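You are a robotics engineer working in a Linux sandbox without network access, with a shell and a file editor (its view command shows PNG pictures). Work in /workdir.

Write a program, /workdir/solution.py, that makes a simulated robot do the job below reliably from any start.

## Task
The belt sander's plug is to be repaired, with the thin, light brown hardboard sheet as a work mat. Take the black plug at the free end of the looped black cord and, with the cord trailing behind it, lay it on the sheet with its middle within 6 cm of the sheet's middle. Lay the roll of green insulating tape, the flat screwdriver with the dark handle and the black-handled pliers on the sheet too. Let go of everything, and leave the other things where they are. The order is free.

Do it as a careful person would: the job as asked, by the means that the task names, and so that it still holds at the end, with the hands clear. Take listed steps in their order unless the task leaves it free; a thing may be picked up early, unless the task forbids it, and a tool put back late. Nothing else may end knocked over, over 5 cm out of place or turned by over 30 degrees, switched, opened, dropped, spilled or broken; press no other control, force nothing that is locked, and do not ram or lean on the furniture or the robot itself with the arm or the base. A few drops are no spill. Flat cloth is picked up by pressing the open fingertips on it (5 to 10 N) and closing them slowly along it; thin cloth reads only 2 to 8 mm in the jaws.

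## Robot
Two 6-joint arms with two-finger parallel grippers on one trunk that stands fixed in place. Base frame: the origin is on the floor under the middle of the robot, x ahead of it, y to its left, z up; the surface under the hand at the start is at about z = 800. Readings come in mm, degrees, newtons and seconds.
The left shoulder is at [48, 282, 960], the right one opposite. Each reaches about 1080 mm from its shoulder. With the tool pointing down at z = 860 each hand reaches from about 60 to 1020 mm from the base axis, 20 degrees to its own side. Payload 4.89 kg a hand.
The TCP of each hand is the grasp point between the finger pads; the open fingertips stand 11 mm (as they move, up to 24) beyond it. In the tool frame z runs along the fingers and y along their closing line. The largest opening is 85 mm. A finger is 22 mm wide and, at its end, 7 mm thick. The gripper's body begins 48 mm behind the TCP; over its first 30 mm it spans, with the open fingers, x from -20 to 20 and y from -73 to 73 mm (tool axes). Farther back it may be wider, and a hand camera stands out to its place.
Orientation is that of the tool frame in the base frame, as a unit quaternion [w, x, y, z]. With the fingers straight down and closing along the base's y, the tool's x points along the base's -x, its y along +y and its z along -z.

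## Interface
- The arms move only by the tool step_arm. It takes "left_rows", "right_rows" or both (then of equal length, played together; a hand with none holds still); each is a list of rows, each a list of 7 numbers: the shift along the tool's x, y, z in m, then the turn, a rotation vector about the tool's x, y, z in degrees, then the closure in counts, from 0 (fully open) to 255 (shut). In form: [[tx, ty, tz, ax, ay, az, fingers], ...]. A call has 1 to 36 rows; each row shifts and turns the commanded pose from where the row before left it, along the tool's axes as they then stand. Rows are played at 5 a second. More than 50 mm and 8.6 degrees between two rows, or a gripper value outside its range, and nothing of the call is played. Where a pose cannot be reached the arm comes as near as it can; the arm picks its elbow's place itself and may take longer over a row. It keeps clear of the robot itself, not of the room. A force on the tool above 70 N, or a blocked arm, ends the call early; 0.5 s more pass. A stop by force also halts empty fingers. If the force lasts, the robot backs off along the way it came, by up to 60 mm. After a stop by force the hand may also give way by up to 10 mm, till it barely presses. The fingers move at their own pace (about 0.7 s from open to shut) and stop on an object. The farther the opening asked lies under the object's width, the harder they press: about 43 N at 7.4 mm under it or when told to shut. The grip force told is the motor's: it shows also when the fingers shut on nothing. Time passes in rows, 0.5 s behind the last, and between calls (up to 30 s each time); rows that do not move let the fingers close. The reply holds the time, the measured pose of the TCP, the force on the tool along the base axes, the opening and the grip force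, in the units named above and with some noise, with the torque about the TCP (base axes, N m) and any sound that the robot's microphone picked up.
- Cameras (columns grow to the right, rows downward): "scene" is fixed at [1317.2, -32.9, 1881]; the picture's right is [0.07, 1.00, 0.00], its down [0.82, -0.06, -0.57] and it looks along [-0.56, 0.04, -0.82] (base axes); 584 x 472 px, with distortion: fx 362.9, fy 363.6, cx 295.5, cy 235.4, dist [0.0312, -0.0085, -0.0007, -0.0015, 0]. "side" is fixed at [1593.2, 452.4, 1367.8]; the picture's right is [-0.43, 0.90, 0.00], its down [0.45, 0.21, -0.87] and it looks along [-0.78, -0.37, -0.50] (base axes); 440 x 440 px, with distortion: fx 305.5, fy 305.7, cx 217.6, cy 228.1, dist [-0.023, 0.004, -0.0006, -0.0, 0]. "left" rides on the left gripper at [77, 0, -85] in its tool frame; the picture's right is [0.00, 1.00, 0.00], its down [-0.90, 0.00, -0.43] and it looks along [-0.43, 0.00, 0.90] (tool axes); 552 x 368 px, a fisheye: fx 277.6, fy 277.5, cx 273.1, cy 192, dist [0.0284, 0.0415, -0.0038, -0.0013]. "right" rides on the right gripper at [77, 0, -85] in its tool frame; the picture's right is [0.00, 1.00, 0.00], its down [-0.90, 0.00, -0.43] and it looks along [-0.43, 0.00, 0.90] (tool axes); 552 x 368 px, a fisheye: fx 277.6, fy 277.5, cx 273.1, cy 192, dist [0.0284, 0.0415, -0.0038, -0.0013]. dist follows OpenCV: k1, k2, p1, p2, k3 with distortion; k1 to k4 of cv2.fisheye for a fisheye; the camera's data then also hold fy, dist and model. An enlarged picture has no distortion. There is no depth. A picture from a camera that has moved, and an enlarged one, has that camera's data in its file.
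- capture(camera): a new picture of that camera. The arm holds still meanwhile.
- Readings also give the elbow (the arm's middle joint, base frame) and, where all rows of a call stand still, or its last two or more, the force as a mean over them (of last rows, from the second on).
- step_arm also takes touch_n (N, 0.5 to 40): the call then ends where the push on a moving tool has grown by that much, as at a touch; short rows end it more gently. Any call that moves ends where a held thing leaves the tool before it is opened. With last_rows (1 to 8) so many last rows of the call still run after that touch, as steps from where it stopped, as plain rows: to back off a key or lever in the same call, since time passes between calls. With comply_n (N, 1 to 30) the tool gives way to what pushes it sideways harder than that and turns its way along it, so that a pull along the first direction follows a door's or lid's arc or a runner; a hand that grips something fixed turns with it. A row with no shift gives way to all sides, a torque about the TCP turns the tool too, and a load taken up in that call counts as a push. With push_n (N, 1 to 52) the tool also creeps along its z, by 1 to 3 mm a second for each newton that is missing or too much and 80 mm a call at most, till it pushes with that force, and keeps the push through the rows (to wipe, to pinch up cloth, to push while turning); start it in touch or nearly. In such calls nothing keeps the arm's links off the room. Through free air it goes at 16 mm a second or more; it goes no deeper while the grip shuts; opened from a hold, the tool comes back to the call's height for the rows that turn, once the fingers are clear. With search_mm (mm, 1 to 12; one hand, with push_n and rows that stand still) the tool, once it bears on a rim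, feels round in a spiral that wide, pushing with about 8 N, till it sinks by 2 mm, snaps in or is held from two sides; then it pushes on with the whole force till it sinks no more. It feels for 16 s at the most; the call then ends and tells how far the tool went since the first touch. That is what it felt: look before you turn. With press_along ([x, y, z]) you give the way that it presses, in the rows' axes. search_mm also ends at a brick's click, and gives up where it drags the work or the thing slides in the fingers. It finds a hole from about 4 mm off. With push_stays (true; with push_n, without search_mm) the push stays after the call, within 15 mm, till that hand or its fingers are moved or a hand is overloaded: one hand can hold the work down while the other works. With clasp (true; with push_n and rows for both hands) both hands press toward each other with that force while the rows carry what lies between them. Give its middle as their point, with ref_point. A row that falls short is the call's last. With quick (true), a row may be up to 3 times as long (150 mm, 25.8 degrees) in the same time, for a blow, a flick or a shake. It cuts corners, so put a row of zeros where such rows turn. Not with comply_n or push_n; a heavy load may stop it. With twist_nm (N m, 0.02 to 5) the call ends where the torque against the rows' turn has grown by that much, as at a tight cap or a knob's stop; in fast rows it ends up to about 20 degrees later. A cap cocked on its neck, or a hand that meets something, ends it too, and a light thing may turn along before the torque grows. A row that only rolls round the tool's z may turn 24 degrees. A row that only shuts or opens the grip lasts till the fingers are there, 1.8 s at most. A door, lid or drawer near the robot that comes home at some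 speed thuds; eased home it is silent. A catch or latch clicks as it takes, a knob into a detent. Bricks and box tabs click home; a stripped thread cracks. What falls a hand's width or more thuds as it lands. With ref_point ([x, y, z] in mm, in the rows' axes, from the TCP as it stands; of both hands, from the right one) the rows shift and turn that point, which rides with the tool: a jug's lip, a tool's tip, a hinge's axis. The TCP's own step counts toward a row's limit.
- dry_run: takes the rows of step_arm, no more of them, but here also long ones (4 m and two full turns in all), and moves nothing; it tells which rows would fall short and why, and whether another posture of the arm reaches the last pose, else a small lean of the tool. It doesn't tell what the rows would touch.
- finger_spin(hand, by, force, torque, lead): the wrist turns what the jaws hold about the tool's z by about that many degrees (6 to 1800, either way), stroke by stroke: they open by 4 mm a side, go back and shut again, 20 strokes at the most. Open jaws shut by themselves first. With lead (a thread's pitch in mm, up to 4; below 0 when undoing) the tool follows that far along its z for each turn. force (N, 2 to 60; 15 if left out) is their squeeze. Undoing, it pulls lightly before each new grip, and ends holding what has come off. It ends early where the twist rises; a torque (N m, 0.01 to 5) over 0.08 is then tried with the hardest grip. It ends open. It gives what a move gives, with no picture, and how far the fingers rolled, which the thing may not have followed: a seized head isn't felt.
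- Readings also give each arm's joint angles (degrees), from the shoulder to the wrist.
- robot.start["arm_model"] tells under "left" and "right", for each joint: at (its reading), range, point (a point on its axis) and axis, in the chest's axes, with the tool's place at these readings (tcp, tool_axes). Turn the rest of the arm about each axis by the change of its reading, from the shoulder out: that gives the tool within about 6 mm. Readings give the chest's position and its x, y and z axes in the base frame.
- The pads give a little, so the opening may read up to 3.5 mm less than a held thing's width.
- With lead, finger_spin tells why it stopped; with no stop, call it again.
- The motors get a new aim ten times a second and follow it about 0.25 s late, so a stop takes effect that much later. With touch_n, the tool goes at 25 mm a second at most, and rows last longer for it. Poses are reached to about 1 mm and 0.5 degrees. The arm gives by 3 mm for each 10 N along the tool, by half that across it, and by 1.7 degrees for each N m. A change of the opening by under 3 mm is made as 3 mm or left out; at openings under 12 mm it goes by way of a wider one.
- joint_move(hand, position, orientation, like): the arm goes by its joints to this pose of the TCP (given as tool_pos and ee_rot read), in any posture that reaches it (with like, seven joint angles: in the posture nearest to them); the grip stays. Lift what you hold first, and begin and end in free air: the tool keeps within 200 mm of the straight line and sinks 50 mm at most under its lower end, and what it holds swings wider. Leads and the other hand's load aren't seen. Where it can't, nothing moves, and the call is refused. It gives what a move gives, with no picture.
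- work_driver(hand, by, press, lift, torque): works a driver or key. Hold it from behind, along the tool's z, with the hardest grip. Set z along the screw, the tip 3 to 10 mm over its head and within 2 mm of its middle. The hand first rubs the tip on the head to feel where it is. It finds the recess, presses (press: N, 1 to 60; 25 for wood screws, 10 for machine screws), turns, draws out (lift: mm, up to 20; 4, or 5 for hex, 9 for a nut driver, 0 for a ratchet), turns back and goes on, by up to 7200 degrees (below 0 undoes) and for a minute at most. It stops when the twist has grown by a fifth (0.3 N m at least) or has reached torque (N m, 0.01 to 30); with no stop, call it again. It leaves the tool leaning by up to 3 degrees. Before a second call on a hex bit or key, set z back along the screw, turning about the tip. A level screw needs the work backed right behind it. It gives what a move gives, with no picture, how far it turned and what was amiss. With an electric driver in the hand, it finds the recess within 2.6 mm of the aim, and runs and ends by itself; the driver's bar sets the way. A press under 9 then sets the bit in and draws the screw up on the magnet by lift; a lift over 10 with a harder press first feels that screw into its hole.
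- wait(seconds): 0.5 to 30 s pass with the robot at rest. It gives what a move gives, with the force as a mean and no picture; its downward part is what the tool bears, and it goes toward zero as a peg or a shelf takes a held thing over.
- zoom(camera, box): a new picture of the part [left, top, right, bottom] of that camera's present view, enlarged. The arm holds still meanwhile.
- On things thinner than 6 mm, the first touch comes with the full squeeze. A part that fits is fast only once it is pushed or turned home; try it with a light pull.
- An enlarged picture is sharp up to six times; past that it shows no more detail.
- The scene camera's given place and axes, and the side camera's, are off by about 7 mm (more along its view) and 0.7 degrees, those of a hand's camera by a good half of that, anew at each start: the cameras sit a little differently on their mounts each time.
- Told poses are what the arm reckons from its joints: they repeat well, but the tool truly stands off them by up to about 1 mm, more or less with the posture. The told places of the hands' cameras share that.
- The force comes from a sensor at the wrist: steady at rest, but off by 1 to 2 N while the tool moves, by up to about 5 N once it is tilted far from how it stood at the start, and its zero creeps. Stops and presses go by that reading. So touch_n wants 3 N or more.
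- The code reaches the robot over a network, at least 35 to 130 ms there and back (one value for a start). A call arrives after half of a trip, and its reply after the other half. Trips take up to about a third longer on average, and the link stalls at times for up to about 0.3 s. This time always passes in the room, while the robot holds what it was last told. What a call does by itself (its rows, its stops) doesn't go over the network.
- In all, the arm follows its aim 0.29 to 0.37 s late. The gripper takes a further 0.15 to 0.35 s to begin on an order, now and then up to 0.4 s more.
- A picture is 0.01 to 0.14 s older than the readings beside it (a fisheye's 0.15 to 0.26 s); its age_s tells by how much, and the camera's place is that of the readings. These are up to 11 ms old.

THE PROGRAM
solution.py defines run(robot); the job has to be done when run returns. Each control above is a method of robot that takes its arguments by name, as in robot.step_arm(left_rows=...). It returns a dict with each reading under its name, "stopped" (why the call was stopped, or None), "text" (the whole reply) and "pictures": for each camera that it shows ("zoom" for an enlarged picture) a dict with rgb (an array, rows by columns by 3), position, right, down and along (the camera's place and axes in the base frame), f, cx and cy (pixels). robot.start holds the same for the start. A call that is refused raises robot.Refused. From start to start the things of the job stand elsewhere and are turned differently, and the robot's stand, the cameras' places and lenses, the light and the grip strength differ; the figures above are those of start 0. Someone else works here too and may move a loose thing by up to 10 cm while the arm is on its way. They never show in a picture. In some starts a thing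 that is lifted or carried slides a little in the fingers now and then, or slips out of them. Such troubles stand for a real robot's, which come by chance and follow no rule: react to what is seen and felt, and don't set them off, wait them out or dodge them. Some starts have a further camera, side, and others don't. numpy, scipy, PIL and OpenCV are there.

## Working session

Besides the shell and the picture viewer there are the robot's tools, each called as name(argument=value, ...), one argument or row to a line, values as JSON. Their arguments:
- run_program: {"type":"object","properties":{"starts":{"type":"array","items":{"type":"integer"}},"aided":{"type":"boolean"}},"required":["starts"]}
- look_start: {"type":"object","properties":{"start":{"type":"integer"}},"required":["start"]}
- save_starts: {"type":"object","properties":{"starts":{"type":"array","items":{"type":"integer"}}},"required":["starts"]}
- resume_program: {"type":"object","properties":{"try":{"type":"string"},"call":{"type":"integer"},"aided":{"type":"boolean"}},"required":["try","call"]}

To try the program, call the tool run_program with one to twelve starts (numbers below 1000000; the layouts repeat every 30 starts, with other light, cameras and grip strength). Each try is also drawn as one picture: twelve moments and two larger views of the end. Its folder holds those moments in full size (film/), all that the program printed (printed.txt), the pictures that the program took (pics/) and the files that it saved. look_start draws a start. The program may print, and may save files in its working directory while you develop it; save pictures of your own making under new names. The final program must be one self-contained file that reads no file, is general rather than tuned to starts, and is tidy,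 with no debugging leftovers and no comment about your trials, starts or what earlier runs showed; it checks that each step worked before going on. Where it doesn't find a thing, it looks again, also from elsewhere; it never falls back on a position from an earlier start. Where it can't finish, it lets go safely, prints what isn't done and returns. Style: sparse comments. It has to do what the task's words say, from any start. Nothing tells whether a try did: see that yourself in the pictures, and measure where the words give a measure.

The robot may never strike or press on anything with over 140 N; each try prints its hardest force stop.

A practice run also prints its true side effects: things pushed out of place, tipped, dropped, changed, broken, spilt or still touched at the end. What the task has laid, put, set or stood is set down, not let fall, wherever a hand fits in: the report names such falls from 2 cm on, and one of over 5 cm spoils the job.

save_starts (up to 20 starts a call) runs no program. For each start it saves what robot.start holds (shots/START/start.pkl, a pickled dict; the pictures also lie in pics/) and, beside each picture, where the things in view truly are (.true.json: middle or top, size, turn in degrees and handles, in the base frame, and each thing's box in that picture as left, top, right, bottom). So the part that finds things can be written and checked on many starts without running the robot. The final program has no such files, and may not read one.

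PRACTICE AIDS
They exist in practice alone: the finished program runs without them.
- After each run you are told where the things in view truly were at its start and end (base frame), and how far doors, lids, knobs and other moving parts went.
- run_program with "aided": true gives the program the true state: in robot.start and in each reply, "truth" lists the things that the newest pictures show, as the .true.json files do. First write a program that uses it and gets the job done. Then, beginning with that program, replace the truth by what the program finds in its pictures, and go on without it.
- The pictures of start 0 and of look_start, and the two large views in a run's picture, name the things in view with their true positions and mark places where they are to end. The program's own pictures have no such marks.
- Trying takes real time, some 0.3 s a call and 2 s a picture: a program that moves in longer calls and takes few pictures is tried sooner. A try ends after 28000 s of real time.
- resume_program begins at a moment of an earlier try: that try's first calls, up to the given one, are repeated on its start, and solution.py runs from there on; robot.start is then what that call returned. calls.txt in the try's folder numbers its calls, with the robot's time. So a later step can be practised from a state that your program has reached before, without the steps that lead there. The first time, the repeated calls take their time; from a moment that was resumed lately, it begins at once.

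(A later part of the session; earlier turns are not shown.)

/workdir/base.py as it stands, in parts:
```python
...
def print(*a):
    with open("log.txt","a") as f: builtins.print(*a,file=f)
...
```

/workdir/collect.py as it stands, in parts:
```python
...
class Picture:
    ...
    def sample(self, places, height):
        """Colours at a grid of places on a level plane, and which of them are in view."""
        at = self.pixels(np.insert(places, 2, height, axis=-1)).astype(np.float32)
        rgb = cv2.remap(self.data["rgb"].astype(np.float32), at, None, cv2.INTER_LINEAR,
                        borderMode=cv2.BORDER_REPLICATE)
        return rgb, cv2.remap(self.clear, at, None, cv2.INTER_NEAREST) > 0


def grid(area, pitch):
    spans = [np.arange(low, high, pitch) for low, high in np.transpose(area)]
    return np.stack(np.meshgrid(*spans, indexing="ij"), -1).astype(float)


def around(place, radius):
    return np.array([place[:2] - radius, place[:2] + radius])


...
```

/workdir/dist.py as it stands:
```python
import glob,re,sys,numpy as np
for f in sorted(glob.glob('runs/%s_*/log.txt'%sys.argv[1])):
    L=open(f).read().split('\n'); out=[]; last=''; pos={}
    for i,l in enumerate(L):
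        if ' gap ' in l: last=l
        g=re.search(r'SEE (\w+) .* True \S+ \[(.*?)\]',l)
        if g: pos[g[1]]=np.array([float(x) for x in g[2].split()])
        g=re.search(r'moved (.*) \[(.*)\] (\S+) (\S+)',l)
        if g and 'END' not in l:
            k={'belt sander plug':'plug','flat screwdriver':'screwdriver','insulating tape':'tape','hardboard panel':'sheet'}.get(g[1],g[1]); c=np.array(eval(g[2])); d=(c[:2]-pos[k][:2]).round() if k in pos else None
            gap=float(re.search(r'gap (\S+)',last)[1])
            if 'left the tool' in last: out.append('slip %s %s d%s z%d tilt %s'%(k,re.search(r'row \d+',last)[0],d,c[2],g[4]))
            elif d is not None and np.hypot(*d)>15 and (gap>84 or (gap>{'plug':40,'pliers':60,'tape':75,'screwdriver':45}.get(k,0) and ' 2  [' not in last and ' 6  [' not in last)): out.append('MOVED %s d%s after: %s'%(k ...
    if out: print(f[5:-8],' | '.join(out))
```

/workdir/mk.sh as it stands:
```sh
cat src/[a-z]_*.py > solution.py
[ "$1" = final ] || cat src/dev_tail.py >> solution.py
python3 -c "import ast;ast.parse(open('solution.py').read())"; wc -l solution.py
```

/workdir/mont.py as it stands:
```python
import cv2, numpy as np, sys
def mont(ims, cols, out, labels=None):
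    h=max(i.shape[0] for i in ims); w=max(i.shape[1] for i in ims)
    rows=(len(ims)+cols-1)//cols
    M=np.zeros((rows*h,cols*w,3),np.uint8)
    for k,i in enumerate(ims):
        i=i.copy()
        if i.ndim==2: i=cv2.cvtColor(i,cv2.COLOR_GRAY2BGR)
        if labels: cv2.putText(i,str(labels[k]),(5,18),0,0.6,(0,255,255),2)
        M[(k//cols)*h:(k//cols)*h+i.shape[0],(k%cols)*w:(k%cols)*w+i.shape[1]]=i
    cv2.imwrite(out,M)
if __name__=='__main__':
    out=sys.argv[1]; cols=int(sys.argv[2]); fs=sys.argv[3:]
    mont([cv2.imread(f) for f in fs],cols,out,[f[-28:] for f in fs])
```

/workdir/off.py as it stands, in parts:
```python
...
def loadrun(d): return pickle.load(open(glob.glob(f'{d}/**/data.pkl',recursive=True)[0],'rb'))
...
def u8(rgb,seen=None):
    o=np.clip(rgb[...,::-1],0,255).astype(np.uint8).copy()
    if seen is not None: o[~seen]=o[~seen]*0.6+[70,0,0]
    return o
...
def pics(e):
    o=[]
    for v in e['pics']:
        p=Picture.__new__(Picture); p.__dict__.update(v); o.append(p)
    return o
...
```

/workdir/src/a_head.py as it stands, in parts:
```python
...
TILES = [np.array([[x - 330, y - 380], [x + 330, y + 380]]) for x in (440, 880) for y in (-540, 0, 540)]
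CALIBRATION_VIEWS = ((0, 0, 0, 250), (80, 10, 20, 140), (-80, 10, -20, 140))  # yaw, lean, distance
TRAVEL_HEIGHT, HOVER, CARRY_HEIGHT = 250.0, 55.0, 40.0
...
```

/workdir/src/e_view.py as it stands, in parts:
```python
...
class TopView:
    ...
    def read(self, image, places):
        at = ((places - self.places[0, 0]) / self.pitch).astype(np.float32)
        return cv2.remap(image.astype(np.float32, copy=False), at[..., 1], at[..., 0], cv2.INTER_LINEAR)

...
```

run_program(
  starts=[43,61,62,65,69,78],
  aided=true,
)

```text
start 43: the program ran to its end; ended at 388 s after 173 calls; force stops 0; side effects: none; picture: runs/016_start43/film.png
truly, at the start (base frame, mm): belt sander plug middle [957.0, -407.0, 812.0], turned -18.0 degrees; hardboard panel middle [869.0, 40.0, 802.0], turned 177.0 degrees; insulating tape middle [747.0, 286.0, 809.0], turned 173.0 degrees; flat screwdriver middle [358.0, -176.0, 813.0], turned -126.0 degrees; pliers middle [1006.0, 317.0, 808.0], turned -69.0 degrees; knotty offcut middle [360.0, -450.0, 806.0], turned 90.0 degrees; brad nailer middle [637.0, -771.0, 826.0], turned 0.0 degrees; plain offcut middle [360.0, -800.0, 807.0], turned 90.0 degrees; nailer trigger middle [623.0, -737.0, 829.0], slid to -0.0 (shut 0.0, open 7.0); short mitred rail middle [634.0, 570.0, 819.0], turned -172.0 degrees; short mitred rail middle [630.0, 574.0, 806.0], turned -172.0 degrees; pencil middle [811.0, 541.0, 804.0], turned 103.0 degrees; marker cap middle [741.0, -558.0, 809.0], turned -103.0 degrees; marker pen middle [749.0, -625.0, 808.0], turned -102.0 degrees; nailer magazine middle [713.0, -784.0, 827.0], slid to 0.0 (shut 0.0, open 140.0); coupler sleeve middle [591.0, -898.0, 821.0], slid to -0.0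 (shut 0.0, open 5.0)
truly, at the end (base frame, mm): belt sander plug middle [870.0, 43.0, 816.0], turned -25.0 degrees; hardboard panel middle [869.0, 40.0, 802.0], turned 177.0 degrees; insulating tape middle [960.0, 133.0, 813.0], turned 173.0 degrees; flat screwdriver middle [973.0, 11.0, 817.0], turned 54.0 degrees; pliers middle [741.0, 86.0, 812.0], turned -69.0 degrees; knotty offcut middle [360.0, -450.0, 806.0], turned 90.0 degrees; short mitred rail middle [634.0, 570.0, 819.0], turned -172.0 degrees; claw hammer middle [326.0, 663.0, 813.0], turned 90.0 degrees; short mitred rail middle [630.0, 574.0, 806.0], turned -172.0 degrees; plain offcut middle [360.0, -800.0, 807.0], turned 90.0 degrees; brad nailer middle [637.0, -771.0, 826.0], turned 0.0 degrees; nailer trigger middle [623.0, -737.0, 829.0], slid to -0.0 (shut 0.0, open 7.0)
truly, parts that move: nailer trigger slides from 0 (shut) to 7 (open) mm: -0 at the start, -0 to -0 on the way, -0 at the end; nailer magazine slides from 0 (shut) to 140 (open) mm: 0 at the start, 0 to 0 on the way, 0 at the end; coupler sleeve slides from 0 (shut) to 5 (open) mm: -0 at the start, -0 to -0 on the way, -0 at the end; safety tip slides from 0 (shut) to 5 (open) mm: -0 at the start, -0 to -0 on the way, -0 at the end; front paper clamp turns from 0 (shut) to 70 (open) degrees: -0 at the start, -0 to -0 on the way, -0 at the end
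FAULT sheet plug [67. 48.]
FAULT pick plug [-27.  35.]
Setback with the plug: something is in the fingers' way at the plug.
FAULT pick pliers [-16.   8.]
Setback with the pliers: something is in the fingers' way at the pliers.
FAULT pick tape [ -3. -26.]
Setback with the tape: something is in the fingers' way at the tape.
FAULT sheet screwdriver [-44.  55.]
FAULT pick screwdriver [-29.  15.]
Setback with the screwdriver: something is in the fingers' way at the screwdriver.
Everything lies on the sheet.

start 61: the program ran to its end; ended at 345 s after 163 calls; force stops 0; side effects: none; picture: runs/016_start61/film.png
truly, at the start (base frame, mm): belt sander plug middle [957.0, -457.0, 812.0], turned -18.0 degrees; hardboard panel middle [943.0, 25.0, 802.0], turned 99.0 degrees; insulating tape middle [688.0, 198.0, 809.0], turned -82.0 degrees; flat screwdriver middle [453.0, -30.0, 813.0], turned 50.0 degrees; pliers middle [994.0, 459.0, 808.0], turned 7.0 degrees; short mitred rail middle [634.0, 520.0, 819.0], turned -172.0 degrees; belt sander cord middle [840.0, -531.0, 808.0]; short mitred rail middle [630.0, 524.0, 806.0], turned -172.0 degrees; marker cap middle [741.0, -608.0, 809.0], turned -103.0 degrees
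truly, at the end (base frame, mm): belt sander plug middle [922.0, 33.0, 816.0], turned -29.0 degrees; hardboard panel middle [943.0, 25.0, 802.0], turned 99.0 degrees; insulating tape middle [837.0, 71.0, 813.0], turned -79.0 degrees; flat screwdriver middle [988.0, -66.0, 817.0], turned 57.0 degrees; pliers middle [959.0, 169.0, 812.0], turned 7.0 degrees; knotty offcut middle [360.0, -500.0, 806.0], turned 90.0 degrees; claw hammer middle [326.0, 613.0, 813.0], turned 90.0 degrees; short mitred rail middle [634.0, 520.0, 819.0], turned -172.0 degrees; short mitred rail middle [630.0, 524.0, 806.0], turned -172.0 degrees; plain offcut middle [360.0, -850.0, 807.0], turned 90.0 degrees; brad nailer middle [637.0, -821.0, 826.0], turned 0.0 degrees; nailer trigger middle [623.0, -787.0, 829.0], slid to -0.0 (shut 0.0, open 7.0); front paper clamp middle [719.0, 660.0, 819.0], turned to -0.0 degrees (shut 0.0, open 70.0)
truly, parts that move: nailer trigger slides from 0 (shut) to 7 (open) mm: -0 at the start, -0 to -0 on the way, -0 at the end; front paper clamp turns from 0 (shut) to 70 (open) degrees: -0 at the start, -0 to -0 on the way, -0 at the end; safety tip slides from 0 (shut) to 5 (open) mm: -0 at the start, -0 to -0 on the way, -0 at the end; nailer magazine slides from 0 (shut) to 140 (open) mm: 0 at the start, 0 to 0 on the way, 0 at the end; rear paper clamp turns from 0 (shut) to 70 (open) degrees: -0 at the start, -0 to -0 on the way, -0 at the end
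FAULT sheet plug [22. 82.]
FAULT pick plug [  6. -28.]
Setback with the plug: the fingers did not close on the plug.
FAULT pick pliers [-13.  21.]
Setback with the pliers: something is in the fingers' way at the pliers.
FAULT pick tape [-24.  -6.]
Setback with the tape: the fingers did not close on the tape.
FAULT sheet screwdriver [ 92. -35.]
FAULT pick screwdriver [-1. 20.]
Everything lies on the sheet.

start 62: the program ran to its end; ended at 360 s after 171 calls; force stops 0; side effects: none; picture: runs/016_start62/film.png
truly, at the start (base frame, mm): belt sander plug middle [957.0, -357.0, 812.0], turned -18.0 degrees; hardboard panel middle [841.0, 61.0, 802.0], turned -168.0 degrees; insulating tape middle [640.0, 443.0, 809.0], turned -2.0 degrees; flat screwdriver middle [492.0, 214.0, 813.0], turned 134.0 degrees; pliers middle [996.0, 595.0, 808.0], turned 66.0 degrees; knotty offcut middle [360.0, -400.0, 806.0], turned 90.0 degrees; brad nailer middle [636.0, -721.0, 826.0], turned 0.0 degrees; plain offcut middle [360.0, -750.0, 807.0], turned 90.0 degrees; nailer trigger middle [623.0, -687.0, 829.0], slid to -0.0 (shut 0.0, open 7.0); short mitred rail middle [634.0, 619.0, 819.0], turned -172.0 degrees
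truly, at the end (base frame, mm): belt sander plug middle [844.0, 54.0, 816.0], turned -18.0 degrees; hardboard panel middle [841.0, 61.0, 802.0], turned -168.0 degrees; insulating tape middle [898.0, 165.0, 813.0], turned -2.0 degrees; flat screwdriver middle [932.0, 46.0, 817.0], turned 61.0 degrees; pliers middle [757.0, 85.0, 812.0], turned 65.0 degrees; knotty offcut middle [360.0, -400.0, 806.0], turned 90.0 degrees; plain offcut middle [360.0, -750.0, 807.0], turned 90.0 degrees; short mitred rail middle [634.0, 619.0, 819.0], turned -172.0 degrees; brad nailer middle [636.0, -721.0, 826.0], turned 0.0 degrees; short mitred rail middle [630.0, 623.0, 806.0], turned -172.0 degrees; nailer trigger middle [623.0, -687.0, 829.0], slid to -0.0 (shut 0.0, open 7.0); claw hammer middle [326.0, 713.0, 813.0], turned 90.0 degrees; marker cap middle [742.0, -508.0, 809.0], turned -2.0 degrees
truly, parts that move: nailer trigger slides from 0 (shut) to 7 (open) mm: -0 at the start, -0 to -0 on the way, -0 at the end; safety tip slides from 0 (shut) to 5 (open) mm: -0 at the start, -0 to -0 on the way, -0 at the end; front paper clamp turns from 0 (shut) to 70 (open) degrees: -0 at the start, -0 to -0 on the way, -0 at the end; rear paper clamp turns from 0 (shut) to 70 (open) degrees: -0 at the start, -0 to -0 on the way, -0 at the end; sheet sander switch slides from 0 (shut) to 10 (open) mm: 0 at the start, 0 to 0 on the way, 0 at the end; nailer magazine slides from 0 (shut) to 140 (open) mm: 0 at the start, 0 to 0 on the way, 0 at the end
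FAULT sheet plug [ -9. -71.]
FAULT pick plug [17.  4.]
Setback with the plug: something is in the fingers' way at the plug.
FAULT pick pliers [ 39. -20.]
Setback with the pliers: something is in the fingers' way at the pliers.
FAULT pick tape [-10. -18.]
Setback with the tape: something is in the fingers' way at the tape.
FAULT sheet screwdriver [-88.  47.]
FAULT pick screwdriver [ 3. 19.]
Setback with the screwdriver: something is in the fingers' way at the screwdriver.
Everything lies on the sheet.

start 65: the program ran to its end; ended at 375 s after 170 calls; force stops 0; side effects: none; picture: runs/016_start65/film.png
truly, at the start (base frame, mm): belt sander plug middle [957.0, -407.0, 812.0], turned -18.0 degrees; hardboard panel middle [861.0, 48.0, 802.0], turned 96.0 degrees; insulating tape middle [618.0, 323.0, 809.0], turned 114.0 degrees; flat screwdriver middle [317.0, 110.0, 813.0], turned -114.0 degrees; pliers middle [822.0, 404.0, 808.0], turned 167.0 degrees; short mitred rail middle [634.0, 569.0, 819.0], turned -172.0 degrees; short mitred rail middle [630.0, 573.0, 806.0], turned -172.0 degrees; pencil middle [811.0, 541.0, 804.0], turned 103.0 degrees; front paper clamp middle [719.0, 710.0, 819.0], turned to -0.0 degrees (shut 0.0, open 70.0); sheet sander switch middle [769.0, 813.0, 969.0], slid to 0.0 (shut 0.0, open 10.0)
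truly, at the end (base frame, mm): belt sander plug middle [866.0, 37.0, 816.0], turned -19.0 degrees; hardboard panel middle [861.0, 48.0, 802.0], turned 96.0 degrees; insulating tape middle [767.0, 106.0, 813.0], turned 113.0 degrees; flat screwdriver middle [919.0, -30.0, 817.0], turned 64.0 degrees; pliers middle [831.0, 203.0, 812.0], turned 171.0 degrees; knotty offcut middle [360.0, -450.0, 806.0], turned 90.0 degrees; short mitred rail middle [634.0, 569.0, 819.0], turned -172.0 degrees; claw hammer middle [326.0, 663.0, 813.0], turned 90.0 degrees; short mitred rail middle [630.0, 573.0, 806.0], turned -172.0 degrees; plain offcut middle [360.0, -800.0, 807.0], turned 90.0 degrees; brad nailer middle [636.0, -771.0, 826.0], turned 0.0 degrees; nailer trigger middle [623.0, -737.0, 829.0], slid to -0.0 (shut 0.0, open 7.0)
truly, parts that move: front paper clamp turns from 0 (shut) to 70 (open) degrees: -0 at the start, -0 to -0 on the way, -0 at the end; sheet sander switch slides from 0 (shut) to 10 (open) mm: 0 at the start, 0 to 0 on the way, 0 at the end; nailer trigger slides from 0 (shut) to 7 (open) mm: -0 at the start, -0 to -0 on the way, -0 at the end; safety tip slides from 0 (shut) to 5 (open) mm: -0 at the start, -0 to -0 on the way, -0 at the end; nailer magazine slides from 0 (shut) to 140 (open) mm: 0 at the start, 0 to 0 on the way, 0 at the end
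FAULT sheet plug [ 17. -96.]
FAULT pick plug [ 19. -34.]
Setback with the plug: something is in the fingers' way at the plug.
FAULT pick pliers [-44.   2.]
Setback with the pliers: the fingers did not close on the pliers.
FAULT pick tape [-13.  12.]
Setback with the tape: something is in the fingers' way at the tape.
FAULT sheet screwdriver [-87. -37.]
FAULT pick screwdriver [-7. 29.]
Setback with the screwdriver: something is in the fingers' way at the screwdriver.
Everything lies on the sheet.

start 69: the program ran to its end; ended at 378 s after 173 calls; force stops 0; side effects: none; picture: runs/016_start69/film.png
truly, at the start (base frame, mm): belt sander plug middle [957.0, -407.0, 812.0], turned -18.0 degrees; hardboard panel middle [832.0, 42.0, 802.0], turned -152.0 degrees; insulating tape middle [785.0, 346.0, 809.0], turned -161.0 degrees; flat screwdriver middle [341.0, -203.0, 813.0], turned -99.0 degrees; pliers middle [1031.0, 411.0, 808.0], turned -136.0 degrees; short mitred rail middle [634.0, 569.0, 819.0], turned -172.0 degrees; short mitred rail middle [630.0, 573.0, 806.0], turned -172.0 degrees; pencil middle [811.0, 541.0, 804.0], turned 103.0 degrees; knotty offcut middle [360.0, -450.0, 806.0], turned 90.0 degrees; plain offcut middle [360.0, -800.0, 807.0], turned 90.0 degrees; brad nailer middle [636.0, -771.0, 826.0], turned 0.0 degrees; nailer trigger middle [623.0, -737.0, 829.0], slid to -0.0 (shut 0.0, open 7.0); front paper clamp middle [719.0, 710.0, 819.0], turned to -0.0 degrees (shut 0.0, open 70.0)
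truly, at the end (base frame, mm): belt sander plug middle [835.0, 45.0, 815.0], turned -18.0 degrees; hardboard panel middle [832.0, 42.0, 802.0], turned -152.0 degrees; insulating tape middle [711.0, 75.0, 813.0], turned -162.0 degrees; flat screwdriver middle [911.0, 17.0, 817.0], turned 52.0 degrees; pliers middle [854.0, 171.0, 812.0], turned -149.0 degrees; knotty offcut middle [360.0, -450.0, 806.0], turned 90.0 degrees; short mitred rail middle [634.0, 569.0, 819.0], turned -172.0 degrees; claw hammer middle [326.0, 663.0, 813.0], turned 90.0 degrees; short mitred rail middle [630.0, 573.0, 806.0], turned -172.0 degrees; plain offcut middle [360.0, -800.0, 807.0], turned 90.0 degrees; brad nailer middle [636.0, -771.0, 826.0], turned 0.0 degrees; nailer trigger middle [623.0, -737.0, 829.0], slid to -0.0 (shut 0.0, open 7.0)
truly, parts that move: nailer trigger slides from 0 (shut) to 7 (open) mm: -0 at the start, -0 to -0 on the way, -0 at the end; front paper clamp turns from 0 (shut) to 70 (open) degrees: -0 at the start, -0 to -0 on the way, -0 at the end; safety tip slides from 0 (shut) to 5 (open) mm: -0 at the start, -0 to -0 on the way, -0 at the end; nailer magazine slides from 0 (shut) to 140 (open) mm: 0 at the start, 0 to 0 on the way, 0 at the end
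FAULT sheet plug [-25.  68.]
FAULT pick plug [ 19. -31.]
Setback with the plug: something is in the fingers' way at the plug.
FAULT pick pliers [-20. -25.]
Setback with the pliers: the fingers did not close on the pliers.
FAULT pick tape [  6. -37.]
Setback with the tape: something is in the fingers' way at the tape.
FAULT sheet screwdriver [-84.  17.]
FAULT pick screwdriver [27. 16.]
Setback with the screwdriver: something is in the fingers' way at the screwdriver.
Everything lies on the sheet.

start 78: the program ran to its end; ended at 393 s after 187 calls; force stops 0; side effects: none; picture: runs/016_start78/film.png
truly, at the start (base frame, mm): belt sander plug middle [957.0, -457.0, 812.0], turned -18.0 degrees; hardboard panel middle [867.0, 66.0, 802.0], turned -22.0 degrees; insulating tape middle [773.0, 386.0, 809.0], turned 26.0 degrees; flat screwdriver middle [390.0, -57.0, 813.0], turned -16.0 degrees; pliers middle [1009.0, 525.0, 808.0], turned 1.0 degrees; short mitred rail middle [634.0, 519.0, 819.0], turned -172.0 degrees; short mitred rail middle [630.0, 523.0, 806.0], turned -172.0 degrees; pencil middle [811.0, 491.0, 804.0], turned 103.0 degrees
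truly, at the end (base frame, mm): belt sander plug middle [869.0, 58.0, 816.0], turned -23.0 degrees; hardboard panel middle [867.0, 66.0, 802.0], turned -22.0 degrees; insulating tape middle [747.0, 66.0, 813.0], turned 26.0 degrees; flat screwdriver middle [954.0, 19.0, 817.0], turned 48.0 degrees; pliers middle [821.0, 163.0, 812.0], turned 0.0 degrees; knotty offcut middle [360.0, -500.0, 806.0], turned 90.0 degrees; claw hammer middle [326.0, 613.0, 813.0], turned 90.0 degrees; short mitred rail middle [634.0, 519.0, 819.0], turned -172.0 degrees; short mitred rail middle [630.0, 523.0, 806.0], turned -172.0 degrees; plain offcut middle [360.0, -850.0, 807.0], turned 90.0 degrees; brad nailer middle [636.0, -821.0, 826.0], turned 0.0 degrees; nailer trigger middle [623.0, -787.0, 829.0], slid to -0.0 (shut 0.0, open 7.0); front paper clamp middle [719.0, 660.0, 819.0], turned to -0.0 degrees (shut 0.0, open 70.0)
truly, parts that move: nailer trigger slides from 0 (shut) to 7 (open) mm: -0 at the start, -0 to -0 on the way, -0 at the end; front paper clamp turns from 0 (shut) to 70 (open) degrees: -0 at the start, -0 to -0 on the way, -0 at the end; safety tip slides from 0 (shut) to 5 (open) mm: -0 at the start, -0 to -0 on the way, -0 at the end; nailer magazine slides from 0 (shut) to 140 (open) mm: 0 at the start, 0 to 0 on the way, 0 at the end; rear paper clamp turns from 0 (shut) to 70 (open) degrees: -0 at the start, -0 to -0 on the way, -0 at the end; sheet sander switch slides from 0 (shut) to 10 (open) mm: 0 at the start, 0 to 0 on the way, 0 at the end
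FAULT sheet plug [ -8. -96.]
FAULT pick plug [-31.  -5.]
Setback with the plug: something is in the fingers' way at the plug.
Setback with the plug: the right hand did not arrive: stopped in row 5 (right hand): the held thing left the tool; the commanded pose is now the measured one.
FAULT pick pliers [-24.  15.]
Setback with the pliers: something is in the fingers' way at the pliers.
FAULT pick tape [ -1. -19.]
Setback with the tape: something is in the fingers' way at the tape.
FAULT sheet screwdriver [ 38. -72.]
FAULT pick screwdriver [-14. -16.]
Setback with the screwdriver: something is in the fingers' way at the screwdriver.
Setback with the screwdriver: the right hand did not arrive: stopped in row 8 (right hand): the held thing left the tool; the commanded pose is now the measured one.
Everything lies on the sheet.
```

```bash
cd /workdir && python3 rep.py 016; python3 dist.py 016; ls runs/016_start43/film | tr '\n' ' '; python3 - <<'E'
exec(open('off.py').read())
ims=[];lab=[]
for d in sorted(glob.glob('runs/016_*'))+sorted(glob.glob('runs/015_*'))[:6]:
    e=[e for e in loadrun(d) if e['thing']=='sheet'][-1]
    r,s=pics(e)[0].sample(grid(around(e['spots']['sheet']+[0,-50,0],330),2.6),806); ims.append(u8(r*1.3)); lab.append(d[9:])
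mont(ims,6,'my/b.png',lab)
E
```

```text
start43 388.3 END plug off 3 plie 30 scre 39 tape 32 sheet moved [0. 0. 0.]
start61 345.3 END plug off 22 plie 36 scre 35 tape 32 sheet moved [0. 0. 0.]
start62 359.6 END plug off 8 plie 43 scre 37 tape 39 sheet moved [0. 0. 0.]
start65 375.4 END plug off 12 plie 40 scre 38 tape 41 sheet moved [0. 0. 0.]
start69 377.9 END plug off 4 plie 32 scre 44 tape 43 sheet moved [0. 0. 0.]
start78 393.4 END plug off 8 plie 41 scre 42 tape 77 sheet moved [0. 0. 0.]
pliers high 0.81/0.00 | pliers low 0.67/0.00 | pliers near 0.62/0.00 | pliers survey 0.60/0.22 | plug high 0.44/0.21 | plug low 0.43/0.20 | plug near 0.77/0.39 | plug survey 0.52/0.30 | screwdriver high 0.53/0.36 | screwdriver low 0.43/0.26 | screwdriver near 0.53/0.25 | screwdriver survey 0.55/0.45 | sheet near 0.63/0.00 | sheet survey 0.80/0.17 | tape high 0.87/0.00 | tape low 0.81/0.00 | tape near 0.83/0.00 | tape survey 0.82/0.03
016_start78 slip screwdriver row 8 d[52.  0.] z813 tilt 5
00_0s.png 01_18s.png 02_35s.png 03_83s.png 04_108s.png 05_132s.png 06_162s.png 07_195s.png 08_233s.png 09_279s.png 10_332s.png 11_388s.png 
```

View /workdir/my/b.png

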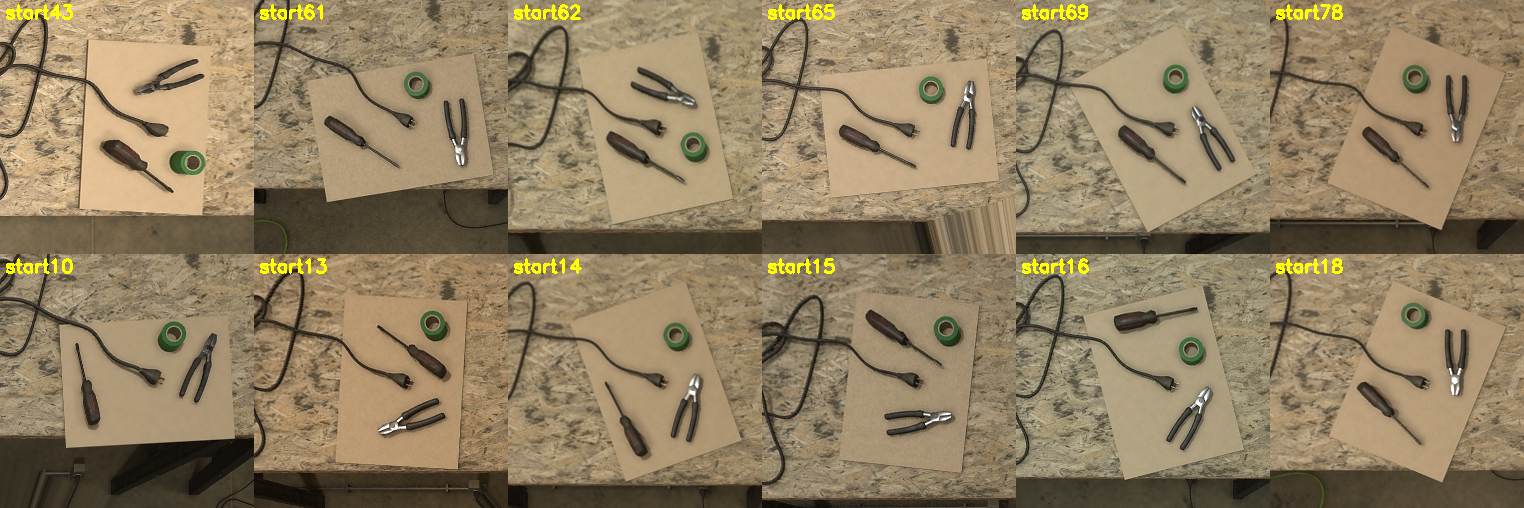

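```bash
cd /workdir && grep -h "left the tool" runs/01[2-6]*/log.txt | grep -o "gap [0-9.]*" | sort | uniq -c; python3 - <<'E'
p='src/a_head.py'; s=open(p).read()
s=s.replace("# yaw, lean, distance","# yaw, lean_x, lean_y, distance"); open(p,'w').write(s)
E
sh mk.sh final; python3 - <<'E'
import ast,re,collections
s=open('/workdir/solution.py').read(); t=ast.parse(s)
words=collections.Counter(re.findall(r'[A-Za-z_]\w*',s))
names=set()
for n in ast.walk(t):
    if isinstance(n,(ast.FunctionDef,ast.ClassDef)): names.add(n.name)
    if isinstance(n,ast.Name) and isinstance(n.ctx,ast.Store): names.add(n.id)
    if isinstance(n,ast.Attribute) and isinstance(n.ctx,ast.Store): names.add(n.attr)
    if isinstance(n,ast.alias): names.add(n.asname or n.name)
print('unused',[n for n in names if words[n]<2])
print('longest',max(map(len,s.split('\n'))),'triple blanks',s.count('\n\n\n\n'),'tail',repr(s[-30:]))
print([w for w in ('truth','open(','pickle','sleep','start ','trial') if w in s])
print([i for i,m in enumerate(s.split('\n')) if re.match('(def|class) ',m) and not (s.split('\n')[i-1].startswith('@') or s.split('\n')[i-2:i]==['',''])])
E
rm -f runs/01[2-4]_*/data.pkl.tmp; cp solution.py my/final_v1.py
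```

```text
     11 gap 0.0
      1 gap 2.1
      1 gap 2.2
      1 gap 29.5
      1 gap 6.5
      1 gap 9.1
929 solution.py
unused ['run']
longest 118 triple blanks 0 tail 'erything lies on the sheet.")\n'
[]
[]
```

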